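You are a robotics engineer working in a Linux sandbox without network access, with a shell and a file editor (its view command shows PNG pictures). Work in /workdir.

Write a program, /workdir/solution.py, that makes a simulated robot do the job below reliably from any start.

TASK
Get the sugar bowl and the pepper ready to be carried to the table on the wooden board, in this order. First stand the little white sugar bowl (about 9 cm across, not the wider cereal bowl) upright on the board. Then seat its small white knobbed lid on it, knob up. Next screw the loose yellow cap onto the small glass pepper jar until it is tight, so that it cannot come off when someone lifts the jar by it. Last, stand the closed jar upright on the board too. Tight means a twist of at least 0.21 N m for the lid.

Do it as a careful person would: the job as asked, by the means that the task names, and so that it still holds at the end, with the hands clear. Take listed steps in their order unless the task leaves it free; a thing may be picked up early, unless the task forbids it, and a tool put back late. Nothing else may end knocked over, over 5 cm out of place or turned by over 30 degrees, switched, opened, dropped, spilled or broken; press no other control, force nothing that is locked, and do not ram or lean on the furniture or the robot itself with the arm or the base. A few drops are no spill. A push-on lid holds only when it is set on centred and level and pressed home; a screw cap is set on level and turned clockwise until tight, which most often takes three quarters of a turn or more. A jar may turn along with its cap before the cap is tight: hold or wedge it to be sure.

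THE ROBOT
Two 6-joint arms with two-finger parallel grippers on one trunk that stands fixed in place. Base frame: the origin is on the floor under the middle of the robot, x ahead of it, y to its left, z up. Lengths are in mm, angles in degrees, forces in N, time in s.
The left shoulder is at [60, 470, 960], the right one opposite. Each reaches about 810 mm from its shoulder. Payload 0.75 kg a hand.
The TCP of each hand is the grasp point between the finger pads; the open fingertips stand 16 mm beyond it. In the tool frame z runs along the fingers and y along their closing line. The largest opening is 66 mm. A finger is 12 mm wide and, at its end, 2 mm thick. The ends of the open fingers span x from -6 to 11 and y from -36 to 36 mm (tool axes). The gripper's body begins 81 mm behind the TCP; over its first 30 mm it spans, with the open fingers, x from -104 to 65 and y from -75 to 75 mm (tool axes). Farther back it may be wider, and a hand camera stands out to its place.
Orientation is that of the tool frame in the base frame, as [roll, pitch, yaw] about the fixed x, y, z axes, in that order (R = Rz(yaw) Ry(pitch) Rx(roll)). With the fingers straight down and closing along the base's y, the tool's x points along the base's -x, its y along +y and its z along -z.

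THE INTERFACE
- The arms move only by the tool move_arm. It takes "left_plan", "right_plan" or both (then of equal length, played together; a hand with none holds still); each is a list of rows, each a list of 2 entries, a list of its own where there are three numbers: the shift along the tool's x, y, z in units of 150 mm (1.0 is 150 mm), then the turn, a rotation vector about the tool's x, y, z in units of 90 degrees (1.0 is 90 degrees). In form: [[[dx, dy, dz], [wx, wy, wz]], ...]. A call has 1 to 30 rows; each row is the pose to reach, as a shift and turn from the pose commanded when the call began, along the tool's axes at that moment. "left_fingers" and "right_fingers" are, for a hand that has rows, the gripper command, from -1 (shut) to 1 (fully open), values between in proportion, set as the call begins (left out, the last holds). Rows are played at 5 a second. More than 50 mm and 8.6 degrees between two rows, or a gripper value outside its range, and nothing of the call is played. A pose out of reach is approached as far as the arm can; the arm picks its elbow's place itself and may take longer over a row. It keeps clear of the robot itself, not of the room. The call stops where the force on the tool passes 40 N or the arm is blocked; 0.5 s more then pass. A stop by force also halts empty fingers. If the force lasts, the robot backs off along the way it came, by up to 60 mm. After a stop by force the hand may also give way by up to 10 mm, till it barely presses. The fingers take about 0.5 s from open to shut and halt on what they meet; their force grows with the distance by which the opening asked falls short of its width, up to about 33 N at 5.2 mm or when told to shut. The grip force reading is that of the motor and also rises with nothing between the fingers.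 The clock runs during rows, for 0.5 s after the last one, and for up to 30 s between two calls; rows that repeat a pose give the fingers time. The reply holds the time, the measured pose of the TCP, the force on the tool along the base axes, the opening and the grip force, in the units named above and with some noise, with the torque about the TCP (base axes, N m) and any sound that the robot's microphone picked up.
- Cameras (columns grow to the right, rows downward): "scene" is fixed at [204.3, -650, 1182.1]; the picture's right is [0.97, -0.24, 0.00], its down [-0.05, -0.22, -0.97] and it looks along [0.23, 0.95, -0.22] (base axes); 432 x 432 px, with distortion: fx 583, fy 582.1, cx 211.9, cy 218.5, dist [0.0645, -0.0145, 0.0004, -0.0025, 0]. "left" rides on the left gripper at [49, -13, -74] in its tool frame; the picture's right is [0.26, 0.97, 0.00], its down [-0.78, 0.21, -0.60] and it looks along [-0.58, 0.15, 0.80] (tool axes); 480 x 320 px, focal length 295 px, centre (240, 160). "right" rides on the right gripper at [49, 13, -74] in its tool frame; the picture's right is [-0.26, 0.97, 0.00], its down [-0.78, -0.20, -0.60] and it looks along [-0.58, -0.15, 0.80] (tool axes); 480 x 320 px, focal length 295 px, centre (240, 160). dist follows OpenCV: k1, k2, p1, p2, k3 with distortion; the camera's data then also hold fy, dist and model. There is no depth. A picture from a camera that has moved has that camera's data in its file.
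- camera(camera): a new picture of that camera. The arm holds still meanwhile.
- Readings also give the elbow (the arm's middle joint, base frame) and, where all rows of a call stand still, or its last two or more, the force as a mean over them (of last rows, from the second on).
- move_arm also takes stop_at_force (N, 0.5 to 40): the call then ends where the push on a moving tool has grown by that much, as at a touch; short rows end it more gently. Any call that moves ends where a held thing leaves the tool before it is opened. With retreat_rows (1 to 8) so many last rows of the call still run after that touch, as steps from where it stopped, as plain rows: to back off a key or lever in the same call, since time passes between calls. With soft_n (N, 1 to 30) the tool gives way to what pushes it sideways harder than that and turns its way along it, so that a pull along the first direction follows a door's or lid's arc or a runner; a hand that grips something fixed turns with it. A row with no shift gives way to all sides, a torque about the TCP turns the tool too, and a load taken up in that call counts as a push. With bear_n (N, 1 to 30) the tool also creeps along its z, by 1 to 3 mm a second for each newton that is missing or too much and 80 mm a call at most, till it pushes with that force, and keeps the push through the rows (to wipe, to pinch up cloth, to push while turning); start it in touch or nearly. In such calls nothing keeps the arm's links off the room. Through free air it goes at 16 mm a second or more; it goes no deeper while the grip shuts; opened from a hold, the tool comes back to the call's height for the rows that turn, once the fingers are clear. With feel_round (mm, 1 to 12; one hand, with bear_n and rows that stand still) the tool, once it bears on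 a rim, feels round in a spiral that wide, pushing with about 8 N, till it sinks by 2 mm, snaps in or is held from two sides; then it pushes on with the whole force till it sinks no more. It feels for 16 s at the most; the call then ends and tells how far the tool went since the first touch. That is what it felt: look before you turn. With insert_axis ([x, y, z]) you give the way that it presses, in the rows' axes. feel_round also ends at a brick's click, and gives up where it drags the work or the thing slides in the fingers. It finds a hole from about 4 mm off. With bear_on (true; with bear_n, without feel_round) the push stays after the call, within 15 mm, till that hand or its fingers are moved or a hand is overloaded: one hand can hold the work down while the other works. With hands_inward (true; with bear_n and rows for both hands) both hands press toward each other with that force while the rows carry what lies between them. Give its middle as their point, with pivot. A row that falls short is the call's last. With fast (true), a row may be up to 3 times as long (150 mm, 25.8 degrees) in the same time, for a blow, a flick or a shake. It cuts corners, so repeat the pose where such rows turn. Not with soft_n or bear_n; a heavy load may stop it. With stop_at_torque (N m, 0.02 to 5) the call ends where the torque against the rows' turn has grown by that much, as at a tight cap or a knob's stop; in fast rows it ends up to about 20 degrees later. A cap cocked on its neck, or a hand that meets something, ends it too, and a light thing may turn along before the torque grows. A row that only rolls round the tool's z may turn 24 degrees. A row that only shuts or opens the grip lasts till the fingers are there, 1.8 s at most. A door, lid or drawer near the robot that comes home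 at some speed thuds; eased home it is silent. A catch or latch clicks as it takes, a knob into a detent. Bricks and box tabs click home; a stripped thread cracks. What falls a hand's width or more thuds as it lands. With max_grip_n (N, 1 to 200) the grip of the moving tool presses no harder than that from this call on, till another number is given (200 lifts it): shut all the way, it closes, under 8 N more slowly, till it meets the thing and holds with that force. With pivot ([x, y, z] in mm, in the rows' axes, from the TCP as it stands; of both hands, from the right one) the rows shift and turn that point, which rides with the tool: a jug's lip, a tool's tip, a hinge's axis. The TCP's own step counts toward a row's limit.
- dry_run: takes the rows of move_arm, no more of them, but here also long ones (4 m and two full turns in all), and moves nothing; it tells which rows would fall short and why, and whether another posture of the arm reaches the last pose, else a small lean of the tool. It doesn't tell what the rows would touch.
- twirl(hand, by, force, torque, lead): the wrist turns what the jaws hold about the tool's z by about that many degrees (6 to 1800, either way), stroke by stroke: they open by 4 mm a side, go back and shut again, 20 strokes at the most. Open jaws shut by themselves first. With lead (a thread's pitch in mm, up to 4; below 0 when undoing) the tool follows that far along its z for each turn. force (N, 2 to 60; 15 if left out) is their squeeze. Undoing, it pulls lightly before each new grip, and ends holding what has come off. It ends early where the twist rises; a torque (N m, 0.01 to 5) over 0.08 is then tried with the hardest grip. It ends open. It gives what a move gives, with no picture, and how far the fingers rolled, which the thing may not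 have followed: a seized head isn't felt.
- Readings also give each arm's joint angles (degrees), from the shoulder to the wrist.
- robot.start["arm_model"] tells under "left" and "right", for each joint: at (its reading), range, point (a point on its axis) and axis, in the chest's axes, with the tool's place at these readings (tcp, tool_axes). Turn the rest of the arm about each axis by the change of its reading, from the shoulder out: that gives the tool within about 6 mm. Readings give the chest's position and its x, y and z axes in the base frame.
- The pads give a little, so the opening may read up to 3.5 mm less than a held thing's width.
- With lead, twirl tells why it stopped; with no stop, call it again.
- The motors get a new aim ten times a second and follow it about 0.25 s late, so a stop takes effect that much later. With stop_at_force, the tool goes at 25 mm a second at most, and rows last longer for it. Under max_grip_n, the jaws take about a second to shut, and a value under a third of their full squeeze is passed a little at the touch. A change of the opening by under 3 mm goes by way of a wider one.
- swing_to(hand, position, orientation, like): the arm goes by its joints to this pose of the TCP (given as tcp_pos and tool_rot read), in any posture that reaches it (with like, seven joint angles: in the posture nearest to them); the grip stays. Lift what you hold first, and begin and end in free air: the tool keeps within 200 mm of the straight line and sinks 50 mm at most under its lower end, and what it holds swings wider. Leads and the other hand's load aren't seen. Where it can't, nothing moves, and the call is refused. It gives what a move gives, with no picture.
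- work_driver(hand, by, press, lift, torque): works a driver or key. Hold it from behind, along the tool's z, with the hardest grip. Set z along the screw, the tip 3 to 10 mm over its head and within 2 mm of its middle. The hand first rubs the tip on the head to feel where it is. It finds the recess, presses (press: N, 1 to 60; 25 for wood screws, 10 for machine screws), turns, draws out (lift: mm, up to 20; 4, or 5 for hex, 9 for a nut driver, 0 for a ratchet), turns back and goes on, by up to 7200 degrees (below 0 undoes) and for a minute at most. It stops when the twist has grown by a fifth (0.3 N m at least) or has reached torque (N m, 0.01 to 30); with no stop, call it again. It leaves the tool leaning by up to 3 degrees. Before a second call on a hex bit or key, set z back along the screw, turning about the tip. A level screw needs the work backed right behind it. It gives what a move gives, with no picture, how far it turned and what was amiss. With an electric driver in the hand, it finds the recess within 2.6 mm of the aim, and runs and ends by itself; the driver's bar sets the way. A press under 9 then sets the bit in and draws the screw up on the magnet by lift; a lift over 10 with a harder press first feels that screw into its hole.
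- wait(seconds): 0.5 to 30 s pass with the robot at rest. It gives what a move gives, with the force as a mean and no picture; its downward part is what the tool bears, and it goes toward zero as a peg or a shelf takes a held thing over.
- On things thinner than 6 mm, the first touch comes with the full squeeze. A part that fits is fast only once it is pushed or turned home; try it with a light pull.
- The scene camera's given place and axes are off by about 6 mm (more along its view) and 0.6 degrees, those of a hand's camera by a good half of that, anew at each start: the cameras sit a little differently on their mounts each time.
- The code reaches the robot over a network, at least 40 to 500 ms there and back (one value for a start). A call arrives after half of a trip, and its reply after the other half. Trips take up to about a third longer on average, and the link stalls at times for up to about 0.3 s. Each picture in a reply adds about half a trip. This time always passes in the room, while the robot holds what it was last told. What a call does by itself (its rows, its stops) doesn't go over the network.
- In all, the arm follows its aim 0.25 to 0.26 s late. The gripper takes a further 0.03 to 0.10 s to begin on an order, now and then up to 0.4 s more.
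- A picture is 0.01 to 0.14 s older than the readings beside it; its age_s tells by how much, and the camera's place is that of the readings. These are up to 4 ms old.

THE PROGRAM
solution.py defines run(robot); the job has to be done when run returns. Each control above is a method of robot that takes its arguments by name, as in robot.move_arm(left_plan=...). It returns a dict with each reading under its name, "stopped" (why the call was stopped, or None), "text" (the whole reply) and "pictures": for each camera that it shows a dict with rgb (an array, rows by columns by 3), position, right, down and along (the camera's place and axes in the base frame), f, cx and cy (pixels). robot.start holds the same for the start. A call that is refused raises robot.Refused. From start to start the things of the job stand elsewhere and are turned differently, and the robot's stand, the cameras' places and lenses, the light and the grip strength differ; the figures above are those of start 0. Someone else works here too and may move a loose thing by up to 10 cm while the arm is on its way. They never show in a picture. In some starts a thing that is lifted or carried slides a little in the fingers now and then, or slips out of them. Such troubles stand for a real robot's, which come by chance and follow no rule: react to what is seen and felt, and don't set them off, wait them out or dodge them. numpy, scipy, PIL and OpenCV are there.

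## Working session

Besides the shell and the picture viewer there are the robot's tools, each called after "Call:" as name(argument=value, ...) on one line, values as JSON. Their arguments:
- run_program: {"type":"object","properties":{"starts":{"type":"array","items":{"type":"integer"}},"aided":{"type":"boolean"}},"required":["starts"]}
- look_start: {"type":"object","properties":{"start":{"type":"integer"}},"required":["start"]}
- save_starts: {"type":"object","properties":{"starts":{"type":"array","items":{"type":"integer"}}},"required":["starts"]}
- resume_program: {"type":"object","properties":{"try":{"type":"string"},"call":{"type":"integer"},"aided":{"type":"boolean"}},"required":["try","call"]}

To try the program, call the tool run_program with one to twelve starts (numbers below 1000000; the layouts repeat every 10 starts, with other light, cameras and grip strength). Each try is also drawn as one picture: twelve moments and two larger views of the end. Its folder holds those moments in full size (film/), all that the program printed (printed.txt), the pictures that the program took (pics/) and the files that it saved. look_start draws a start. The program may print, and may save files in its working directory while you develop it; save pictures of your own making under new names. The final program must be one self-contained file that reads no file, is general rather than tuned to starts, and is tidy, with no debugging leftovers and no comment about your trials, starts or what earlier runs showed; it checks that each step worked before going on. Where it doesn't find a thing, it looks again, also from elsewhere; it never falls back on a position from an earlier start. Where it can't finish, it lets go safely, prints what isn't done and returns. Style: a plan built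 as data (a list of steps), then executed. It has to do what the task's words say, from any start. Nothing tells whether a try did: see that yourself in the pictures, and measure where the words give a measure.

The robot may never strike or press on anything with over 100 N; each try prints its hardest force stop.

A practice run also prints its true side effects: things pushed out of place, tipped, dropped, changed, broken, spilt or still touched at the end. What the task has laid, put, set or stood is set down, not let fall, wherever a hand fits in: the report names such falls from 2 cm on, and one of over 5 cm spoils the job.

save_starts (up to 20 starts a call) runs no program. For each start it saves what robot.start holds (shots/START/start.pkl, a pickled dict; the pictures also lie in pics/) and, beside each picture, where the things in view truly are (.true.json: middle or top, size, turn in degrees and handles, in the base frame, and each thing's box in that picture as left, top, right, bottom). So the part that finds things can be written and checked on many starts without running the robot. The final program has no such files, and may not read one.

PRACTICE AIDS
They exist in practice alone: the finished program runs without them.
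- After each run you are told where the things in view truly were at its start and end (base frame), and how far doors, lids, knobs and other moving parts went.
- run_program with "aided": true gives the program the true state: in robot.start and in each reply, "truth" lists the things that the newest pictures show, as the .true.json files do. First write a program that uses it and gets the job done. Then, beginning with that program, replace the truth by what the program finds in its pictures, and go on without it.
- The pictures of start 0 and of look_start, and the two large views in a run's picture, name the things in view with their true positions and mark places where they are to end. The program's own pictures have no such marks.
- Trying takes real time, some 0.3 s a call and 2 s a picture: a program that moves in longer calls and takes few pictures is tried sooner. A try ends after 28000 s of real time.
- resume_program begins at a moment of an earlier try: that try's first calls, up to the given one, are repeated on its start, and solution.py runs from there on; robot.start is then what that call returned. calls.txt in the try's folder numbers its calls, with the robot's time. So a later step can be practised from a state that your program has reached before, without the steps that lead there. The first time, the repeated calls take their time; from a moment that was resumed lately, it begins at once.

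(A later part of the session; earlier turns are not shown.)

```bash
cd /workdir && sed -n 960,1431p solution.py
```

```text
        """The pose of the hand in which the held thing stands upright at `foot`."""
        tool = self.load().axes().T @ self.pose()[1]
        tool = tool @ turn([0, max(lean(-tool[:, 2]) - MOST_TILT, 0), 0])
        heading = np.degrees(np.arctan2(-tool[0, 1], tool[1, 1]))
        tool = turn((self.heading(foot) + swivel - heading) * UP) @ tool
        return foot - tool @ self.hold.foot, tool

    def route(self, goal, swivel):
        """The hand's poses, a centimetre apart, on the lowest way of the held thing to just over `goal`."""
        shape, grip, start, first = self.held, GRIPS[self.held], self.load().foot, self.swivel()
        terrain, room = self.counter.terrain(self, shape), inset(self.counter.working_area())
        body = shape.points[::8, ::6].reshape(-1, 3) @ self.hold.axes().T
        points = np.vstack([hand_points(self.width), self.hold.foot + body])
        across, ways = np.cross(goal - start, UP) / (span(start, goal) + 1e-9), []
        for bend in range(-100, 101, 20):
            shares = np.linspace(0, 1, int((span(start, goal) + abs(bend)) / 10) + 2)
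            feet = start + np.outer(shares, goal - start) + np.outer(np.sin(np.pi * shares), bend * across)
            feet[:, 2] = self.counter.level
            poses = [self.holding_at(foot, first + s * (swivel - first)) for foot, s in zip(feet, shares)]
            lifts = np.array([grip.clearance - headroom(terrain, tcp + points @ tool.T) for tcp, tool in poses])
            lifts = np.max(lifts - 1.5 * span(feet[:, None], feet), axis=1)
            astray = np.maximum(shape.radius + 15 - look_up(room, feet), 0)
            ways.append((lifts.max() + abs(bend) / 3 + astray.max(),
                         [(tcp + lift * UP, tool) for (tcp, tool), lift in zip(poses, lifts)]))
        ways = [way for _, way in sorted(ways, key=lambda way: way[0])]
        return next((way for way in ways if all(self.posture(*pose) is not None for pose in way[1:-1:3])), ways[0])

    def turn_upright(self, goal, swivel):
        """Swing the held thing upright on its way to `goal`, high enough for it to clear everything."""
        tcp, tool = self.holding_at(goal, swivel)
        extra = np.linalg.norm(self.hold.foot)
        self.rise(extra)
        self.swing(self.above(tcp, tool, extra), tool)

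    def carry(self, goal, swivel):
        """Bring the held thing to just over `goal` leg by leg, and see before each how it lies in the fingers."""
        pace = GRIPS[self.held].pace
        if self.load().lies():
            self.turn_upright(goal, swivel)
        for _ in range(12):
            self.check_load()
            first, *rest = self.route(goal, swivel)
            leg = rest if len(rest) < 1.4 * LEG else rest[:LEG]
            self.go(*first, step=pace, within=2.5)
            self.follow(self.through(leg, pace))
            if leg is rest:
                return
        raise Trouble(f"the {self.name} hand finds no way with the {self.held.name}")

    def set_down(self, foot):
        """Lower the held thing onto what is under `foot`."""
        self.check_load()
        swivel = self.swivel()
        self.go(*self.holding_at(foot + 6 * UP, swivel), step=GRIPS[self.held].pace, within=1)
        for depth in range(3, 4 + self.unsure, 3):
            if self.presses():
                break
            self.go(*self.holding_at(foot - depth * UP, swivel), step=3)
        self.counter.poses[self.held] = Pose(at_height(self.load().foot, foot[2]), UP)

    def put_back(self):
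        """Stand what the hand holds where it was taken from, or near there if it didn't stand."""
        if self.held and EMPTY_WIDTH < self.width < GRIPS[self.held].widths[1]:
            pose = self.counter.poses[self.held]
            spots = [] if pose.stands() else self.counter.spots(self.held, False, partial(span, pose.foot))
            foot = next(iter(spots), pose.foot)
            if np.linalg.norm(self.load().foot - foot) > 7:
                self.carry(foot, self.swivel())
                self.set_down(foot)

    def let_go(self):
        """Open the fingers and draw them back."""
        if self.held:
            self.fingers(GRIPS[self.held].opening)
            self.held = None
            tcp, tool = self.pose()
            self.go(tcp - 60 * tool[:, 2] + 5 * UP, tool, step=12)
        if self.width < FULL_OPENING - 3:
            self.fingers(FULL_OPENING)


# ---------------------------------------------------------------- the job

LID_SEAT = 58           # the height of the lid's foot over the bowl's
CAP_SEAT = 85.5         # the height of the tight cap's foot over the jar's
THREAD_START = 89       # the same where the cap is just set on
CAP_LEAD = 1.1          # how far a held cap lags behind where it is seen, along the tool's x
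TWIST = 0.28            # N m; what counts as tight, and the wrist's friction on top of it
STROKE = 120            # how far the wrist turns the cap before it takes a new grip
STROKE_OPENING = 54
TRIES = 8
HOLDING_GRIP = replace(JAR_GRIP, tilts=(85,))       # leaves room for the other hand over the jar
TURNING_GRIP = replace(CAP_GRIP, tilts=(0,))

# Where the cap is tried on the neck, from the jar's axis.
NECK_SEARCH = [np.zeros(3)] + [radius * direction(angle)
                               for radius, angle in product((1.8, 3.4), (0, 180, 60, 240, 120, 300))]

# How a dropped thing may come to rest: the part to look for, that part's height in it, and the likely leans.
TIPPED = {BOWL: (BOWL, 36, (20, 100)), LID: (LID, 10, (22,)), CLOSED_JAR: (CAP, 94, (90,))}

# The poses from which each hand looks over the counter: heading and distance from its shoulder, height, tilt, roll.
SURVEY = {
    "right": [(30, 300, 270, -10, 0), (52, 390, 260, -10, 40), (58, 450, 210, -5, 60), (45, 480, 190, 0, 130),
              (50, 520, 170, 25, 0), (42, 470, 190, -5, -70), (40, 380, 170, -18, -20)],
    "left": [(-25, 280, 290, -12, 0), (-48, 360, 280, -10, -58), (-60, 500, 170, 0, -75), (-58, 450, 210, -5, -28),
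             (-57, 560, 170, 25, 0), (-52, 490, 180, 0, 78), (-50, 420, 180, -15, 30), (-20, 420, 220, -5, 60)],
}


class Job:
    """The steps of the job, and the checks that tell whether each is done."""

    def __init__(self, robot):
        self.robot = robot
        self.counter = Counter()
        self.poses = self.counter.poses
        self.left, self.right = Hand(robot, "left", self.counter), Hand(robot, "right", self.counter)
        self.calibrated = self.tightened = False
        self.shifts = cycle((0, 1, -1))

    # -------- finding the things

    def survey(self):
        """Look over the whole counter, each time from other places, and find everything anew."""
        counter, views, shift = self.counter, [], next(self.shifts)
        for shape in filter(self.on_board, (BOWL, CLOSED_JAR)):
            views += self.left.look_around(self.poses[shape].at(shape.height))
        self.left.park()
        for hand in (self.right, self.left):
            for heading, distance, height, tilt, roll in SURVEY[hand.name]:
                tcp = at_height(hand.shoulder + distance * direction(heading + 6 * shift), counter.level + height)
                hand.swing(tcp, hand.facing(tcp, tilt, roll - 20 * shift))
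                views.append(hand.look())
            hand.park()
        if not self.calibrated:
            counter.level, miss = calibrate(counter.hands, views, counter.level)
            self.calibrated = miss < 1
        top = extent(views, "stone", counter.level)
        counter.board = extent(views, "wood", counter.level + BOARD_THICKNESS)
        if not (self.calibrated and top.any() and counter.board.any()):
            raise Trouble("the counter or the board wasn't seen")
        counter.front = MAP_ORIGIN[0] + np.percentile(top.argmax(1)[top.any(1)], 30)
        self.find_all(views)

    def find_all(self, views):
        counter = self.counter
        self.poses.clear()
        lid, cap = self.find(LID, views, LID_SEAT), self.find(CAP, views, CAP_SEAT)
        found = {CEREAL_BOWL: self.find(CEREAL_BOWL, views)}
        if lid.match > LID.least_match and lid.foot[2] > counter.surface(lid.foot) + LID_SEAT / 2:
            bowl = fit(BOWL, views, Pose(lid.foot - LID_SEAT * UP, UP), [3, 3, 0, 0, 0])
            found[BOWL] = replace(bowl, match=lid.match)
            found[LID] = fit(LID, views, lid, [3, 3, 3, 5, 5], LID.height / 2)
        else:
            found.update({BOWL: self.find(BOWL, views), LID: lid})
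        if cap.match > CAP.least_match and cap.foot[2] > counter.surface(cap.foot) + CAP_SEAT / 2:
            found[CLOSED_JAR] = replace(cap, foot=cap.foot - CAP_SEAT * UP)
        else:
            found.update({JAR: self.find(JAR, views), CAP: cap})
        self.poses.update({shape: pose for shape, pose in found.items() if pose.match > shape.least_match})
        for shape in (BOWL, LID) + (CLOSED_JAR,) * self.tightened:
            match = self.poses[shape].match if shape in self.poses else 0
            if match < 1.15 * shape.least_match:
                pose = self.find_tipped(shape, views)
                if pose.match > max(shape.least_match, 1.2 * match) and not pose.stands():
                    self.poses[shape] = pose

    def find(self, shape, views, seat=0):
        """The best match for a thing that stands on the counter or the board, or at the height `seat` over them."""
        counter = self.counter
        surfaces = ((counter.level, (MAP[..., 0] > counter.front) & ~counter.board),
                    (counter.level + BOARD_THICKNESS, counter.board))
        poses = [fit(shape, views, Pose(place, UP), [5, 5, 2 if height else 0, 0, 0])
                 for height, (level, area) in product({0, seat}, surfaces)
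                 for place in likely_places(shape, views, level + height, area)]
        return max(poses, key=lambda pose: pose.match)

    def find_tipped(self, shape, views):
        """The best match for a thing that leans or lies between those that were found."""
        counter, (part, height, leans), poses = self.counter, TIPPED[shape], []
        heights = counter.heights(shape, part)
        free = counter.working_area() & (heights < counter.level + BOARD_THICKNESS + 1)
        places = likely_places(part, views, counter.level + BOARD_THICKNESS * 0.7, free, 3)
        for place, tilt, heading in product(places, leans, range(0, 360, 30)):
            axis = turn(tilt * direction(heading)) @ UP
            pose = Pose(place - height * axis, axis)
            pose.foot[2] -= headroom(heights, pose.foot + shape.points.reshape(-1, 3) @ pose.axes().T)
            poses.append(fit(shape, views, pose, [8, 8, 4, 10, 10], height))
        return fit(shape, views, max(poses, key=lambda pose: pose.match), [3, 3, 3, 5, 5], shape.height / 2)

    def need(self, *shapes):
        for shape in shapes:
            if shape not in self.poses:
                raise Trouble(f"the {shape.name} wasn't found")

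    def refit(self, shape, views, spread, before=None):
        """Fit a thing anew where it should be."""
        before = before or self.poses[shape]
        pose = fit(shape, views, before, spread, shape.height / 2)
        if pose.match < 0.85 * shape.least_match:
            raise Trouble(f"the {shape.name} isn't where it should be")
        return pose

    def inspect(self, hand, shape):
        """Look at a standing thing from close by."""
        views = hand.look_around(self.poses[shape].at(0.7 * shape.height))
        self.poses[shape] = self.refit(shape, views, [4, 4, 0, 0, 0])

    def inspect_lid(self):
        self.poses[LID] = self.refit(LID, self.left.look_around(self.poses[LID].foot), [3, 3, 3, 5, 5])

    def inspect_jar(self):
        """See that the closed jar stands, with its cap low and level."""
        views = self.left.look_around(self.poses[CLOSED_JAR].at(CAP_SEAT))
        self.poses[CLOSED_JAR] = jar = self.refit(CLOSED_JAR, views, [4, 4, 0, 0, 0])
        cap = self.refit(CAP, views, [2, 2, 3, 4, 4], Pose(jar.at(CAP_SEAT), UP))
        if cap.foot[2] > jar.foot[2] + CAP_SEAT + 4 or lean(cap.axis) > 5:
            self.tightened = False

    # -------- moving the things

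    def move(self, hand, shape, grip, goals):
        """Set a thing down on the first goal that suits the hand, which keeps hold of it."""
        way = hand.way(shape, grip, goals)
        if way is None:
            self.bring_near(hand, shape, grip)
            way = hand.way(shape, grip, goals)
        if way is None:
            raise Trouble(f"the {hand.name} hand has no way to move the {shape.name}")
        self.transfer(hand, shape, grip, *way)

    def transfer(self, hand, shape, grip, goal, pinch, swivel):
        hand.take(shape, grip, pinch)
        if goal is self.poses[shape].foot:
            return
        hand.lift(10, step=4)
        hand.carry(goal, swivel)
        hand.set_down(goal)

    def bring_near(self, hand, shape, grip):
        """Move a thing, by either hand, to where `hand` can get at it with this grip."""
        foot, terrain = self.poses[shape].foot, self.counter.terrain(hand, shape)
        handy = 460 if hand is self.right else 620

        def cost(places):
            return span(places, foot) + 4 * np.maximum(span(places, hand.shoulder) - handy, 0)

        def suits(spot):
            return span(spot, foot) > 20 and any(hand.pinches(grip, Pose(spot, UP), terrain))

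        spots = list(islice(filter(suits, self.counter.spots(shape, False, cost)[:150]), 10))
        for helper, other in ((self.right, self.left), (self.left, self.right)):
            way = helper.way(shape, GRIPS[shape], spots)
            if way:
                other.park()
                self.transfer(helper, shape, GRIPS[shape], *way)
                helper.let_go()
                self.inspect(helper, shape)
                helper.park()
                return
        raise Trouble(f"neither hand can get at the {shape.name}")

    def board_spots(self, shape, shift):
        wish = MAP[self.counter.board].mean(0) + shift
        return self.counter.spots(shape, True, partial(span, wish))

    def work_spots(self, jar):
        """Places for the jar at which the left hand can hold it while the right one gets the cap and turns it."""
        foot = self.poses[jar].foot

        def cost(places):
            to_left, to_right = span(places, self.left.shoulder), span(places, self.right.shoulder)
            faults = [to_left - 715, to_right - 485, (self.counter.front + 75 - places[:, 0]) / 2]
            if CAP in self.poses:
                wrists = places + (self.left.shoulder[:2] - places) * 130 / to_left[:, None]
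                faults += [85 - span(places, self.poses[CAP].foot), 180 - span(wrists, self.poses[CAP].foot)]
            return span(places, foot) + 4 * np.maximum(faults, 0).sum(0)

        good_enough = cost(foot[None, :2])[0] < 70 and not look_up(self.counter.board, foot)
        return [foot] * int(good_enough) + self.counter.spots(jar, False, cost)

    def cap_pinch(self, *ignored):
        terrain = self.counter.terrain(self.right, CAP, *ignored)
        return next(self.right.pinches(TURNING_GRIP, self.poses[CAP], terrain), None)

    def hold_jar(self, jar):
        """Have the left hand hold the jar upright and down on the counter, where the right one can work on it."""
        left, before = self.left, self.poses[jar]
        self.move(left, jar, HOLDING_GRIP, self.work_spots(jar))
        if self.poses[jar] is not before:
            left.fingers(FULL_OPENING)      # lets it settle upright
            tcp, tool = left.pinch(HOLDING_GRIP, self.poses[jar], *HOLDING_GRIP.tilts, left.swivel(), 0)
            left.go(tcp, tool, step=4, within=1.5)
            left.hold_at(self.poses[jar])
            left.fingers(0)
        left.go(*left.holding_at(self.poses[jar].foot - 5 * UP, left.swivel()), step=3)
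        self.inspect(self.right, jar)
        self.pause()
        left.hold_at(self.poses[jar])

    def pause(self):
        """Let things come to rest, and read both arms."""
        reply = self.robot.wait(seconds=1)
        for hand in self.counter.hands:
            hand.notice(reply)

    def follow_jar(self):
        """The held jar's pose; the left hand gives way with it when it is pushed."""
        self.pause()
        jar = self.poses[self.left.held]
        jar.foot = at_height(self.left.load().at(HOLDING_GRIP.height), jar.foot[2])
        return jar

    def set_cap_on(self):
        right, jar, pinch = self.right, self.poses[JAR], self.cap_pinch()
        if pinch is None:
            raise Trouble("the right hand can't get at the cap")
        self.tightened = False
        right.take(CAP, TURNING_GRIP, pinch)
        right.lift(10, step=4)
        right.carry(jar.at(JAR.height), STROKE / 2)
        for shift in NECK_SEARCH:
            right.check_load()
            jar = self.follow_jar()
            tcp, tool = right.holding_at(jar.at(JAR.height + 4) + shift, STROKE / 2)
            right.go(tcp + CAP_LEAD * tool[:, 0], tool, step=6, within=0.7)
            right.sink(right.load().foot[2] - jar.foot[2] - THREAD_START + 2)
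            self.pause()
            if right.load().foot[2] < jar.foot[2] + THREAD_START + 5:
                self.poses[CLOSED_JAR] = self.poses.pop(JAR)
                del self.poses[CAP]
                self.left.held, right.held = CLOSED_JAR, None
                right.fingers(STROKE_OPENING)       # lets it settle level
                return
            right.lift(10, step=4)
        raise Trouble("the cap doesn't go onto the neck")

    def over_cap(self):
        """The pose in which the right hand begins a stroke."""
        cap = Pose(self.poses[CLOSED_JAR].at(CAP_SEAT + 2), UP)
        return self.right.pinch(TURNING_GRIP, cap, 0, STROKE / 2, 0)

    def stroke(self):
        """Turn the cap as far as the wrist goes or the cap allows; gives the angle and whether the cap resisted."""
        right = self.right
        self.follow_jar()
        right.go(*self.over_cap(), step=6, within=1)
        if not CAP_GRIP.widths[0] < right.fingers(0) < CAP_GRIP.widths[1]:
            raise Trouble("the cap isn't on the jar")
        right.sink(5)       # a light push makes the thread take
        first = right.joints[5]
        stopped = right.roll(STROKE, stop_at_torque=TWIST)["stopped"]
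        if stopped and "torque" not in stopped:
            raise Trouble(f"the right hand was {stopped}")
        for _ in range(3 if stopped else 0):        # takes up the twist that the stop has let go
            right.roll(4)
            if -right.twist > 1.2 * TWIST:
                break
        angle, twist = right.joints[5] - first, -right.twist
        right.fingers(STROKE_OPENING)
        right.roll(-angle)
        return angle, bool(stopped) and twist > TWIST

    def tighten(self):
        """Turn the cap until it resists. A cocked one resists early, but settles when it is let go."""
        turned = in_a_row = 0
        for _ in range(10):
            angle, resisted = self.stroke()
            turned, in_a_row = turned + angle, in_a_row + 1 if resisted else 0
            self.tightened = in_a_row >= (1 if turned > 200 else 2)
            if self.tightened:
                break
        self.right.lift(30)
        self.right.fingers(FULL_OPENING)
        self.right.park()

    def clear_hands(self):
        """Put down what the hands hold and take them away, as far as that can be done."""
        for hand in (self.right, self.left):
            for action in (hand.put_back, hand.let_go, hand.rise, hand.park):
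                try:
                    action()
                except (Trouble, self.robot.Refused) as trouble:
                    print(f"Trouble: {trouble}")

    # -------- the steps

    def stand_bowl(self):
        self.need(BOWL)
        self.move(self.left, BOWL, RIM_GRIP, self.board_spots(BOWL, [30, 65]))
        self.left.let_go()
        self.inspect(self.left, BOWL)

    def seat_lid(self):
        self.need(LID)
        self.move(self.left, LID, KNOB_GRIP, [self.poses[BOWL].at(LID_SEAT)])
        self.left.let_go()
        self.inspect_lid()

    def screw_cap(self):
        if CLOSED_JAR not in self.poses:
            self.need(JAR, CAP)
            if self.cap_pinch(JAR) is None:
                self.bring_near(self.right, CAP, TURNING_GRIP)
            self.hold_jar(JAR)
            self.set_cap_on()
        else:
            self.hold_jar(CLOSED_JAR)
            tcp, tool = self.over_cap()
            self.right.travel(tcp + 40 * UP, tool)
            self.right.fingers(STROKE_OPENING)
        self.tighten()
        self.left.let_go()      # the twist may have rolled the jar out of the grip
        self.inspect_jar()

    def stand_jar(self):
        self.move(self.left, CLOSED_JAR, JAR_GRIP, self.board_spots(CLOSED_JAR, [-10, -90]))
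        self.left.let_go()
        self.inspect_jar()

    # -------- the checks

    def on_board(self, shape):
        pose = self.poses.get(shape)
        return (pose is not None and abs(pose.foot[2] - self.counter.level - BOARD_THICKNESS) < 6
                and look_up(inset(self.counter.board), pose.foot) > shape.radius)

    def bowl_stands(self):
        return self.on_board(BOWL)

    def lid_is_seated(self):
        if BOWL not in self.poses or LID not in self.poses:
            return False
        seat, lid = self.poses[BOWL].at(LID_SEAT), self.poses[LID]
        return span(lid.foot, seat) < 7 and abs(lid.foot[2] - seat[2]) < 4.5 and lean(lid.axis) < 3.5

    def cap_is_tight(self):
        return self.tightened and CLOSED_JAR in self.poses

    def jar_stands(self):
        return self.on_board(CLOSED_JAR)


# Each step: what it is, how it is done, and how to tell that it is done.
PLAN = [
    ("stand the sugar bowl on the board", Job.stand_bowl, Job.bowl_stands),
    ("seat the lid on the sugar bowl", Job.seat_lid, Job.lid_is_seated),
    ("screw the cap tight onto the pepper jar", Job.screw_cap, Job.cap_is_tight),
    ("stand the pepper jar on the board", Job.stand_jar, Job.jar_stands),
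]


def run(robot):
    job = Job(robot)
    for _ in range(TRIES):
        try:
            job.survey()
            for name, do, is_done in PLAN:
                if not is_done(job):
                    do(job)
                if not is_done(job):
                    raise Trouble(f"couldn't {name}")
            job.inspect_lid()
            job.clear_hands()
            if all(is_done(job) for _, _, is_done in PLAN):
                print("Done.")
                return
        except (Trouble, robot.Refused) as trouble:
            print(f"Trouble: {trouble}")
            job.clear_hands()
    print("Not done:", "; ".join(name for name, _, is_done in PLAN if not is_done(job)))
```

```bash
cd /workdir && cp solution.py dev/final_043.py && rm -rf /tmp/parts_043 && cp -r parts /tmp/parts_043
```

```text
(no output)
```

Call:
run_program(starts=[3140,5261,7382,9403,11524,13645,15766,17887,19908,22029,24151,26272], aided=false)

```text
start 3140: the program ran to its end; ended at 481 s after 270 calls; force stops 0; side effects: none; picture: runs/043_start3140/film.png
truly, at the start (base frame, mm): sugar bowl middle [494.0, -21.0, 882.0], turned -104.0 degrees; sugar bowl lid middle [349.0, -64.0, 868.0], turned -107.0 degrees; spice jar middle [457.0, -116.0, 900.0], turned -84.0 degrees; lid middle [430.0, -190.0, 859.0], turned 90.0 degrees; wooden board middle [422.0, 305.0, 861.0], turned 90.0 degrees; spoon middle [600.0, -130.0, 859.0], turned 94.0 degrees; cereal bowl middle [640.0, 90.0, 884.0], turned -90.0 degrees
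truly, at the end (base frame, mm): sugar bowl middle [454.0, 365.0, 904.0], turned -71.0 degrees; chopping board top [422.0, 305.0, 872.0], turned 90.0 degrees; sugar bowl lid middle [454.0, 365.0, 948.0], turned -61.0 degrees; spice jar middle [410.0, 214.0, 922.0], turned -67.0 degrees; lid middle [410.0, 214.0, 967.0], turned -138.0 degrees; wooden board middle [422.0, 305.0, 861.0], turned 90.0 degrees; lid middle [650.0, 485.0, 1014.0], turned -90.0 degrees; rice jar middle [650.0, 485.0, 934.0], turned -90.0 degrees; tongs middle [595.0, -564.0, 865.0], turned 90.0 degrees; mug middle [650.0, -350.0, 897.0], turned 150.0 degrees; kitchen scale tare button middle [624.0, 255.0, 869.0], slid to -0.0 (shut 0.0, open 2.0)
truly, parts that move: kitchen scale tare button slides from 0 (shut) to 2 (open) mm: -0 at the start, -0 to -0 on the way, -0 at the end; rice cooker heat dial turns from 210 (shut) to 0 (open) degrees: 210 at the start, 210 to 210 on the way, 210 at the end; top bench drawer slides from 0 (shut) to 400 (open) mm: 0 at the start, 0 to 0 on the way, 0 at the end
Done.

start 5261: the program ran to its end; ended at 498 s after 253 calls; force stops 0; side effects: none; picture: runs/043_start5261/film.png
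truly, at the start (base frame, mm): sugar bowl middle [500.0, -50.0, 882.0], turned 90.0 degrees; chopping board top [435.0, 200.0, 872.0], turned 90.0 degrees; sugar bowl lid middle [348.0, -55.0, 868.0], turned -118.0 degrees; spice jar middle [435.0, -162.0, 900.0], turned -63.0 degrees; lid middle [430.0, -240.0, 859.0], turned 90.0 degrees; wooden board middle [435.0, 200.0, 861.0], turned 90.0 degrees; spoon middle [600.0, -180.0, 859.0], turned 94.0 degrees; cereal bowl middle [640.0, 40.0, 884.0], turned -90.0 degrees; kitchen scale tare button middle [624.0, 205.0, 869.0], slid to -0.0 (shut 0.0, open 2.0); top bench drawer middle [511.0, 79.0, 706.0], slid to 0.0 (shut 0.0, open 400.0)
truly, at the end (base frame, mm): sugar bowl middle [465.0, 269.0, 904.0], turned 112.0 degrees; chopping board top [435.0, 200.0, 872.0], turned 90.0 degrees; sugar bowl lid middle [465.0, 269.0, 948.0], turned -83.0 degrees; spice jar middle [422.0, 106.0, 922.0], turned -34.0 degrees; wooden board middle [435.0, 200.0, 861.0], turned 90.0 degrees; lid middle [422.0, 106.0, 967.0], turned -86.0 degrees; lid middle [650.0, 435.0, 1014.0], turned -90.0 degrees; rice jar middle [650.0, 435.0, 934.0], turned -90.0 degrees; mug middle [650.0, -400.0, 897.0], turned 150.0 degrees
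truly, parts that move: kitchen scale tare button slides from 0 (shut) to 2 (open) mm: -0 at the start, -0 to -0 on the way, -0 at the end; top bench drawer slides from 0 (shut) to 400 (open) mm: 0 at the start, 0 to 0 on the way, 0 at the end; rice cooker heat dial turns from 210 (shut) to 0 (open) degrees: 210 at the start, 210 to 210 on the way, 210 at the end; middle bench drawer slides from 0 (shut) to 400 (open) mm: 0 at the start, 0 to 0 on the way, 0 at the end
Done.

start 7382: the program ran to its end; ended at 492 s after 264 calls; force stops 0; side effects: none; picture: runs/043_start7382/film.png
truly, at the start (base frame, mm): sugar bowl middle [448.0, -17.0, 882.0], turned -91.0 degrees; chopping board top [435.0, 250.0, 872.0], turned 90.0 degrees; sugar bowl lid middle [344.0, -11.0, 868.0], turned 178.0 degrees; spice jar middle [386.0, -121.0, 900.0], turned 119.0 degrees; wooden board middle [435.0, 250.0, 861.0], turned 90.0 degrees; lid middle [430.0, -190.0, 859.0], turned 90.0 degrees; kitchen scale tare button middle [624.0, 255.0, 869.0], slid to -0.0 (shut 0.0, open 2.0); spoon middle [600.0, -130.0, 859.0], turned 94.0 degrees; cereal bowl middle [640.0, 90.0, 884.0], turned -90.0 degrees; top bench drawer middle [511.0, 129.0, 706.0], slid to 0.0 (shut 0.0, open 400.0)
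truly, at the end (base frame, mm): sugar bowl middle [470.0, 318.0, 904.0], turned -60.0 degrees; chopping board top [435.0, 250.0, 872.0], turned 90.0 degrees; sugar bowl lid middle [471.0, 318.0, 948.0], turned -143.0 degrees; spice jar middle [423.0, 152.0, 922.0], turned 137.0 degrees; lid middle [423.0, 152.0, 967.0], turned -157.0 degrees; wooden board middle [435.0, 250.0, 861.0], turned 90.0 degrees; lid middle [650.0, 485.0, 1014.0], turned -90.0 degrees; rice jar middle [650.0, 485.0, 934.0], turned -90.0 degrees; tongs middle [596.0, -564.0, 865.0], turned 90.0 degrees; mug middle [650.0, -350.0, 897.0], turned 150.0 degrees; kitchen scale tare button middle [624.0, 255.0, 869.0], slid to -0.0 (shut 0.0, open 2.0)
truly, parts that move: kitchen scale tare button slides from 0 (shut) to 2 (open) mm: -0 at the start, -0 to -0 on the way, -0 at the end; top bench drawer slides from 0 (shut) to 400 (open) mm: 0 at the start, 0 to 0 on the way, 0 at the end; rice cooker heat dial turns from 210 (shut) to 0 (open) degrees: 210 at the start, 210 to 210 on the way, 210 at the end
Done.

start 9403: the program ran to its end; ended at 551 s after 315 calls; force stops 0; side effects: none; picture: runs/043_start9403/film.png
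truly, at the start (base frame, mm): sugar bowl middle [487.0, -2.0, 882.0], turned -165.0 degrees; chopping board top [408.0, 363.0, 872.0], turned 94.0 degrees; sugar bowl lid middle [339.0, 65.0, 868.0], turned -52.0 degrees; spice jar middle [488.0, -139.0, 900.0], turned 88.0 degrees; lid middle [430.0, -190.0, 859.0], turned 90.0 degrees; wooden board middle [408.0, 363.0, 861.0], turned 94.0 degrees; kitchen scale tare button middle [624.0, 255.0, 869.0], slid to -0.0 (shut 0.0, open 2.0); cereal bowl middle [640.0, 90.0, 884.0], turned -90.0 degrees; spoon middle [600.0, -130.0, 859.0], turned 94.0 degrees; top bench drawer middle [511.0, 129.0, 706.0], slid to 0.0 (shut 0.0, open 400.0)
truly, at the end (base frame, mm): sugar bowl middle [446.0, 422.0, 904.0], turned -126.0 degrees; chopping board top [408.0, 363.0, 872.0], turned 94.0 degrees; sugar bowl lid middle [446.0, 422.0, 948.0], turned -4.0 degrees; spice jar middle [394.0, 273.0, 922.0], turned 108.0 degrees; lid middle [394.0, 273.0, 967.0], turned -134.0 degrees; wooden board middle [408.0, 363.0, 861.0], turned 94.0 degrees; rice jar middle [650.0, 485.0, 934.0], turned -90.0 degrees; tongs middle [595.0, -564.0, 865.0], turned 90.0 degrees; mug middle [650.0, -350.0, 897.0], turned 150.0 degrees; kitchen scale tare button middle [624.0, 255.0, 869.0], slid to -0.0 (shut 0.0, open 2.0)
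truly, parts that move: kitchen scale tare button slides from 0 (shut) to 2 (open) mm: -0 at the start, -0 to -0 on the way, -0 at the end; top bench drawer slides from 0 (shut) to 400 (open) mm: 0 at the start, 0 to 0 on the way, 0 at the end; rice cooker heat dial turns from 210 (shut) to 0 (open) degrees: 210 at the start, 210 to 210 on the way, 210 at the end; middle bench drawer slides from 0 (shut) to 400 (open) mm: 0 at the start, 0 to 0 on the way, 0 at the end
Done.

start 11524: the program ran to its end; ended at 534 s after 235 calls; force stops 0; side effects: none; picture: runs/043_start11524/film.png
truly, at the start (base frame, mm): sugar bowl middle [439.0, 51.0, 882.0], turned 2.0 degrees; chopping board top [435.0, 300.0, 872.0], turned 90.0 degrees; sugar bowl lid middle [331.0, 40.0, 868.0], turned 6.0 degrees; spice jar middle [345.0, -81.0, 900.0], turned 143.0 degrees; lid middle [430.0, -140.0, 859.0], turned 90.0 degrees; wooden board middle [435.0, 300.0, 861.0], turned 90.0 degrees; cereal bowl middle [640.0, 140.0, 884.0], turned -90.0 degrees; spoon middle [600.0, -80.0, 859.0], turned 94.0 degrees; kitchen scale tare button middle [624.0, 305.0, 869.0], slid to -0.0 (shut 0.0, open 2.0); top bench drawer middle [511.0, 179.0, 706.0], slid to 0.0 (shut 0.0, open 400.0)
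truly, at the end (base frame, mm): sugar bowl middle [462.0, 359.0, 904.0], turned 42.0 degrees; chopping board top [435.0, 300.0, 872.0], turned 90.0 degrees; sugar bowl lid middle [461.0, 359.0, 948.0], turned 50.0 degrees; spice jar middle [429.0, 207.0, 922.0], turned 157.0 degrees; lid middle [429.0, 207.0, 967.0], turned -118.0 degrees; wooden board middle [435.0, 300.0, 861.0], turned 90.0 degrees; tongs middle [596.0, -514.0, 865.0], turned 90.0 degrees; kitchen scale tare button middle [624.0, 305.0, 869.0], slid to -0.0 (shut 0.0, open 2.0); rice jar middle [650.0, 535.0, 934.0], turned -90.0 degrees; mug middle [650.0, -300.0, 897.0], turned 150.0 degrees
truly, parts that move: kitchen scale tare button slides from 0 (shut) to 2 (open) mm: -0 at the start, -0 to -0 on the way, -0 at the end; top bench drawer slides from 0 (shut) to 400 (open) mm: 0 at the start, 0 to 0 on the way, 0 at the end; rice cooker heat dial turns from 210 (shut) to 0 (open) degrees: 210 at the start, 210 to 210 on the way, 210 at the end
Done.

start 13645: the program ran to its end; ended at 713 s after 359 calls; force stops 0; side effects: none; picture: runs/043_start13645/film.png
truly, at the start (base frame, mm): sugar bowl middle [500.0, 0.0, 882.0], turned 90.0 degrees; chopping board top [435.0, 250.0, 872.0], turned 90.0 degrees; sugar bowl lid middle [351.0, 3.0, 868.0], turned -175.0 degrees; spice jar middle [343.0, -160.0, 900.0], turned 54.0 degrees; lid middle [430.0, -190.0, 859.0], turned 90.0 degrees; wooden board middle [435.0, 250.0, 861.0], turned 90.0 degrees; spoon middle [600.0, -130.0, 859.0], turned 94.0 degrees; cereal bowl middle [640.0, 90.0, 884.0], turned -90.0 degrees; top bench drawer middle [511.0, 129.0, 706.0], slid to 0.0 (shut 0.0, open 400.0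); kitchen scale tare button middle [624.0, 255.0, 869.0], slid to -0.0 (shut 0.0, open 2.0); rice cooker heat dial middle [713.0, -130.0, 902.0], turned to 210.0 degrees (shut 210.0, open 0.0); mug middle [650.0, -350.0, 897.0], turned 150.0 degrees
truly, at the end (base frame, mm): sugar bowl middle [472.0, 312.0, 904.0], turned 114.0 degrees; chopping board top [435.0, 250.0, 872.0], turned 90.0 degrees; sugar bowl lid middle [472.0, 311.0, 948.0], turned -131.0 degrees; spice jar middle [419.0, 149.0, 922.0], turned 73.0 degrees; lid middle [419.0, 149.0, 967.0], turned -169.0 degrees; wooden board middle [435.0, 250.0, 861.0], turned 90.0 degrees; rice jar middle [650.0, 485.0, 934.0], turned -90.0 degrees; tongs middle [595.0, -564.0, 865.0], turned 90.0 degrees; mug middle [650.0, -350.0, 897.0], turned 150.0 degrees; kitchen scale tare button middle [624.0, 255.0, 869.0], slid to -0.0 (shut 0.0, open 2.0)
truly, parts that move: top bench drawer slides from 0 (shut) to 400 (open) mm: 0 at the start, 0 to 0 on the way, 0 at the end; kitchen scale tare button slides from 0 (shut) to 2 (open) mm: -0 at the start, -0 to -0 on the way, -0 at the end; rice cooker heat dial turns from 210 (shut) to 0 (open) degrees: 210 at the start, 210 to 210 on the way, 210 at the end
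Trouble: the left hand was stopped in row 13 (left hand): the held thing left the tool
Trouble: the left hand was stopped in row 19 (left hand): the held thing left the tool
Done.

start 15766: the program ran to its end; ended at 505 s after 263 calls; force stops 0; side effects: none; picture: runs/043_start15766/film.png
truly, at the start (base frame, mm): sugar bowl middle [550.0, 50.0, 882.0], turned 90.0 degrees; chopping board top [485.0, 300.0, 872.0], turned 90.0 degrees; sugar bowl lid middle [435.0, 24.0, 868.0], turned 179.0 degrees; spice jar middle [389.0, -119.0, 900.0], turned 72.0 degrees; wooden board middle [485.0, 300.0, 861.0], turned 90.0 degrees; lid middle [480.0, -140.0, 859.0], turned 90.0 degrees; cereal bowl middle [690.0, 140.0, 884.0], turned -90.0 degrees; kitchen scale tare button middle [674.0, 305.0, 869.0], slid to -0.0 (shut 0.0, open 2.0); top bench drawer middle [561.0, 179.0, 706.0], slid to 0.0 (shut 0.0, open 400.0); spoon middle [650.0, -80.0, 859.0], turned 94.0 degrees
truly, at the end (base frame, mm): sugar bowl middle [519.0, 358.0, 904.0], turned 114.0 degrees; chopping board top [485.0, 300.0, 872.0], turned 90.0 degrees; sugar bowl lid middle [520.0, 358.0, 948.0], turned -146.0 degrees; spice jar middle [468.0, 208.0, 922.0], turned 100.0 degrees; lid middle [468.0, 208.0, 967.0], turned 147.0 degrees; wooden board middle [485.0, 300.0, 861.0], turned 90.0 degrees
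truly, parts that move: kitchen scale tare button slides from 0 (shut) to 2 (open) mm: -0 at the start, -0 to -0 on the way, -0 at the end; top bench drawer slides from 0 (shut) to 400 (open) mm: 0 at the start, 0 to 0 on the way, 0 at the end; rice cooker heat dial turns from 210 (shut) to 0 (open) degrees: 210 at the start, 210 to 210 on the way, 210 at the end; middle bench drawer slides from 0 (shut) to 400 (open) mm: 0 at the start, 0 to 0 on the way, 0 at the end
Done.

start 17887: the program ran to its end; ended at 624 s after 301 calls; force stops 0; side effects: none; picture: runs/043_start17887/film.png
truly, at the start (base frame, mm): sugar bowl middle [482.0, 58.0, 882.0], turned 5.0 degrees; chopping board top [435.0, 300.0, 872.0], turned 90.0 degrees; sugar bowl lid middle [351.0, 49.0, 868.0], turned 14.0 degrees; spice jar middle [462.0, -73.0, 900.0], turned 21.0 degrees; lid middle [430.0, -140.0, 859.0], turned 90.0 degrees; wooden board middle [435.0, 300.0, 861.0], turned 90.0 degrees; spoon middle [600.0, -80.0, 859.0], turned 94.0 degrees; cereal bowl middle [640.0, 140.0, 884.0], turned -90.0 degrees; kitchen scale tare button middle [624.0, 305.0, 869.0], slid to -0.0 (shut 0.0, open 2.0)
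truly, at the end (base frame, mm): sugar bowl middle [460.0, 357.0, 904.0], turned 35.0 degrees; chopping board top [435.0, 300.0, 872.0], turned 90.0 degrees; sugar bowl lid middle [460.0, 358.0, 948.0], turned 54.0 degrees; spice jar middle [430.0, 208.0, 922.0], turned 37.0 degrees; lid middle [430.0, 208.0, 966.0], turned -176.0 degrees; wooden board middle [435.0, 300.0, 861.0], turned 90.0 degrees; tongs middle [595.0, -514.0, 865.0], turned 90.0 degrees; kitchen scale tare button middle [624.0, 305.0, 869.0], slid to -0.0 (shut 0.0, open 2.0); rice jar middle [650.0, 535.0, 934.0], turned -90.0 degrees; mug middle [650.0, -300.0, 897.0], turned 150.0 degrees
truly, parts that move: kitchen scale tare button slides from 0 (shut) to 2 (open) mm: -0 at the start, -0 to -0 on the way, -0 at the end; rice cooker heat dial turns from 210 (shut) to 0 (open) degrees: 210 at the start, 210 to 210 on the way, 210 at the end; top bench drawer slides from 0 (shut) to 400 (open) mm: 0 at the start, 0 to 0 on the way, 0 at the end
Trouble: the sugar bowl isn't where it was
Done.

start 19908: the program ran to its end; ended at 805 s after 374 calls; force stops 0; side effects: none; picture: runs/043_start19908/film.png
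truly, at the start (base frame, mm): sugar bowl middle [453.0, -2.0, 882.0], turned -26.0 degrees; chopping board top [416.0, 369.0, 872.0], turned -87.0 degrees; sugar bowl lid middle [331.0, -11.0, 868.0], turned 1.0 degrees; spice jar middle [463.0, -118.0, 900.0], turned 137.0 degrees; wooden board middle [416.0, 369.0, 861.0], turned -87.0 degrees; lid middle [430.0, -190.0, 859.0], turned 90.0 degrees; kitchen scale tare button middle [624.0, 255.0, 869.0], slid to -0.0 (shut 0.0, open 2.0); cereal bowl middle [640.0, 90.0, 884.0], turned -90.0 degrees; spoon middle [600.0, -130.0, 859.0], turned 94.0 degrees; lid middle [650.0, 485.0, 1014.0], turned -90.0 degrees; top bench drawer middle [511.0, 129.0, 706.0], slid to 0.0 (shut 0.0, open 400.0); rice jar middle [650.0, 485.0, 934.0], turned -90.0 degrees; kitchen scale middle [710.0, 310.0, 859.0], turned -90.0 degrees
truly, at the end (base frame, mm): sugar bowl middle [441.0, 437.0, 904.0], turned 18.0 degrees; chopping board top [416.0, 369.0, 872.0], turned -87.0 degrees; sugar bowl lid middle [442.0, 436.0, 948.0], turned 56.0 degrees; spice jar middle [410.0, 269.0, 922.0], turned 163.0 degrees; lid middle [410.0, 269.0, 967.0], turned -147.0 degrees; wooden board middle [416.0, 369.0, 861.0], turned -87.0 degrees; lid middle [650.0, 485.0, 1014.0], turned -90.0 degrees; rice jar middle [650.0, 485.0, 934.0], turned -90.0 degrees; tongs middle [596.0, -564.0, 865.0], turned 90.0 degrees; kitchen scale tare button middle [624.0, 255.0, 869.0], slid to -0.0 (shut 0.0, open 2.0); mug middle [650.0, -350.0, 897.0], turned 150.0 degrees
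truly, parts that move: kitchen scale tare button slides from 0 (shut) to 2 (open) mm: -0 at the start, -0 to -0 on the way, -0 at the end; top bench drawer slides from 0 (shut) to 400 (open) mm: 0 at the start, 0 to 0 on the way, 0 at the end; rice cooker heat dial turns from 210 (shut) to 0 (open) degrees: 210 at the start, 210 to 210 on the way, 210 at the end; middle bench drawer slides from 0 (shut) to 400 (open) mm: 0 at the start, 0 to 0 on the way, 0 at the end
Trouble: the left hand was stopped in row 9 (left hand): the held thing left the tool
Done.

start 22029: the program ran to its end; ended at 485 s after 263 calls; force stops 0; side effects: none; picture: runs/043_start22029/film.png
truly, at the start (base frame, mm): sugar bowl middle [477.0, -110.0, 882.0], turned 88.0 degrees; chopping board top [435.0, 250.0, 872.0], turned 90.0 degrees; sugar bowl lid middle [362.0, -38.0, 868.0], turned 173.0 degrees; spice jar middle [367.0, -178.0, 900.0], turned -32.0 degrees; wooden board middle [435.0, 250.0, 861.0], turned 90.0 degrees; lid middle [430.0, -190.0, 859.0], turned 90.0 degrees; cereal bowl middle [640.0, 90.0, 884.0], turned -90.0 degrees; spoon middle [600.0, -130.0, 859.0], turned 94.0 degrees; top bench drawer middle [511.0, 129.0, 706.0], slid to 0.0 (shut 0.0, open 400.0); kitchen scale tare button middle [624.0, 255.0, 869.0], slid to -0.0 (shut 0.0, open 2.0)
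truly, at the end (base frame, mm): sugar bowl middle [470.0, 320.0, 904.0], turned 134.0 degrees; chopping board top [435.0, 250.0, 872.0], turned 90.0 degrees; sugar bowl lid middle [470.0, 320.0, 948.0], turned -148.0 degrees; spice jar middle [424.0, 154.0, 922.0], turned -11.0 degrees; lid middle [424.0, 154.0, 967.0], turned -171.0 degrees; wooden board middle [435.0, 250.0, 861.0], turned 90.0 degrees; lid middle [650.0, 485.0, 1014.0], turned -90.0 degrees; rice jar middle [650.0, 485.0, 934.0], turned -90.0 degrees; tongs middle [595.0, -564.0, 865.0], turned 90.0 degrees; mug middle [650.0, -350.0, 897.0], turned 150.0 degrees; kitchen scale tare button middle [624.0, 255.0, 869.0], slid to -0.0 (shut 0.0, open 2.0)
truly, parts that move: top bench drawer slides from 0 (shut) to 400 (open) mm: 0 at the start, 0 to 0 on the way, 0 at the end; kitchen scale tare button slides from 0 (shut) to 2 (open) mm: -0 at the start, -0 to -0 on the way, -0 at the end; rice cooker heat dial turns from 210 (shut) to 0 (open) degrees: 210 at the start, 210 to 210 on the way, 210 at the end; toaster cancel button slides from 0 (shut) to 2 (open) mm: -0 at the start, -0 to -0 on the way, -0 at the end
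Done.

start 24151: the program ran to its end; ended at 558 s after 277 calls; force stops 0; side effects: none; picture: runs/043_start24151/film.png
truly, at the start (base frame, mm): sugar bowl middle [500.0, -50.0, 882.0], turned 90.0 degrees; chopping board top [435.0, 200.0, 872.0], turned 90.0 degrees; sugar bowl lid middle [348.0, -55.0, 868.0], turned -118.0 degrees; spice jar middle [435.0, -162.0, 900.0], turned -63.0 degrees; lid middle [430.0, -240.0, 859.0], turned 90.0 degrees; wooden board middle [435.0, 200.0, 861.0], turned 90.0 degrees; spoon middle [600.0, -180.0, 859.0], turned 94.0 degrees; cereal bowl middle [640.0, 40.0, 884.0], turned -90.0 degrees; kitchen scale tare button middle [624.0, 205.0, 869.0], slid to -0.0 (shut 0.0, open 2.0); top bench drawer middle [511.0, 79.0, 706.0], slid to 0.0 (shut 0.0, open 400.0); rice cooker heat dial middle [713.0, -180.0, 902.0], turned to 210.0 degrees (shut 210.0, open 0.0)
truly, at the end (base frame, mm): sugar bowl middle [468.0, 256.0, 904.0], turned 116.0 degrees; chopping board top [435.0, 200.0, 872.0], turned 90.0 degrees; sugar bowl lid middle [469.0, 256.0, 948.0], turned -85.0 degrees; spice jar middle [421.0, 104.0, 922.0], turned -38.0 degrees; wooden board middle [435.0, 200.0, 861.0], turned 90.0 degrees; lid middle [421.0, 104.0, 967.0], turned -78.0 degrees; lid middle [650.0, 435.0, 1014.0], turned -90.0 degrees; rice jar middle [650.0, 435.0, 934.0], turned -90.0 degrees; mug middle [650.0, -400.0, 897.0], turned 150.0 degrees
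truly, parts that move: kitchen scale tare button slides from 0 (shut) to 2 (open) mm: -0 at the start, -0 to -0 on the way, -0 at the end; top bench drawer slides from 0 (shut) to 400 (open) mm: 0 at the start, 0 to 0 on the way, 0 at the end; rice cooker heat dial turns from 210 (shut) to 0 (open) degrees: 210 at the start, 210 to 210 on the way, 210 at the end; middle bench drawer slides from 0 (shut) to 400 (open) mm: 0 at the start, 0 to 0 on the way, 0 at the end
Done.

start 26272: the program ran to its end; ended at 570 s after 296 calls; force stops 0; side effects: none; picture: runs/043_start26272/film.png
truly, at the start (base frame, mm): sugar bowl middle [448.0, -17.0, 882.0], turned -91.0 degrees; chopping board top [435.0, 250.0, 872.0], turned 90.0 degrees; sugar bowl lid middle [344.0, -11.0, 868.0], turned 178.0 degrees; spice jar middle [386.0, -121.0, 900.0], turned 119.0 degrees; lid middle [430.0, -190.0, 859.0], turned 90.0 degrees; wooden board middle [435.0, 250.0, 861.0], turned 90.0 degrees; spoon middle [600.0, -130.0, 859.0], turned 94.0 degrees; cereal bowl middle [640.0, 90.0, 884.0], turned -90.0 degrees; rice cooker heat dial middle [713.0, -130.0, 902.0], turned to 210.0 degrees (shut 210.0, open 0.0); mug middle [650.0, -350.0, 897.0], turned 150.0 degrees; kitchen scale tare button middle [624.0, 255.0, 869.0], slid to -0.0 (shut 0.0, open 2.0)
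truly, at the end (base frame, mm): sugar bowl middle [471.0, 315.0, 904.0], turned -58.0 degrees; chopping board top [435.0, 250.0, 872.0], turned 90.0 degrees; sugar bowl lid middle [472.0, 315.0, 948.0], turned -143.0 degrees; spice jar middle [424.0, 152.0, 922.0], turned 135.0 degrees; lid middle [424.0, 152.0, 966.0], turned -154.0 degrees; wooden board middle [435.0, 250.0, 861.0], turned 90.0 degrees; rice jar middle [650.0, 485.0, 934.0], turned -90.0 degrees; tongs middle [595.0, -564.0, 865.0], turned 90.0 degrees; mug middle [650.0, -350.0, 897.0], turned 150.0 degrees; kitchen scale tare button middle [624.0, 255.0, 869.0], slid to -0.0 (shut 0.0, open 2.0)
truly, parts that move: rice cooker heat dial turns from 210 (shut) to 0 (open) degrees: 210 at the start, 210 to 210 on the way, 210 at the end; kitchen scale tare button slides from 0 (shut) to 2 (open) mm: -0 at the start, -0 to -0 on the way, -0 at the end; top bench drawer slides from 0 (shut) to 400 (open) mm: 0 at the start, 0 to 0 on the way, 0 at the end
Trouble: the sugar bowl isn't where it was
Done.
```

```bash
cd /workdir && ls runs/043_start13645 runs/043_start13645/film && cat dev/mont.py && for r in 13645 19908; do echo == $r; grep -n -i "left the tool\|thud\|sound\|fell" runs/043_start$r/calls.txt | cut -c1-300; done; head -c 600 runs/043_start13645/calls.txt
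```

```text
runs/043_start13645:
calls.txt
film
film.png
pics
printed.txt
solution.py

runs/043_start13645/film:
00_0s.png
01_30s.png
02_53s.png
03_108s.png
04_136s.png
05_170s.png
06_214s.png
07_293s.png
08_365s.png
09_476s.png
10_594s.png
11_713s.png
"""python3 dev/mont.py RUNDIR out.png cols width name..."""
import sys
from PIL import Image, ImageDraw
d,out,cols,w=sys.argv[1],sys.argv[2],int(sys.argv[3]),int(sys.argv[4]); names=sys.argv[5:]
h=w*2//3
W=Image.new('RGB',(w*cols,h*((len(names)+cols-1)//cols)))
for i,n in enumerate(names):
    im=Image.open(f'runs/{d}/pics/{n}.png').convert('RGB').resize((w,h)); ImageDraw.Draw(im).text((3,3),n,fill=(255,0,0))
    W.paste(im,(w*(i%cols),h*(i//cols)))
W.save(out)
== 13645
== 19908
1 4.4 s move_arm
2 7.0 s move_arm
3 7.1 s camera
4 9.8 s move_arm
5 9.9 s camera
6 11.7 s move_arm
7 11.8 s camera
8 16.1 s move_arm
9 16.2 s camera
10 22.5 s move_arm
11 22.7 s camera
12 26.3 s move_arm
13 26.4 s camera
14 29.5 s move_arm
15 29.6 s camera
16 32.9 s move_arm
17 34.7 s move_arm
18 34.8 s camera
19 37.2 s move_arm
20 37.3 s camera
21 40.2 s move_arm
22 40.3 s camera
23 43.2 s move_arm
24 43.3 s camera
25 45.9 s move_arm
26 46.0 s camera
27 50.1 s move_arm
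28 50.2 s camera
29 53.3 s move_arm
30 53.4 s camera
31 56.5 s move_arm
32 56.5 s camera
33 60.0 s move_arm
34 95.4 s move_ar
```

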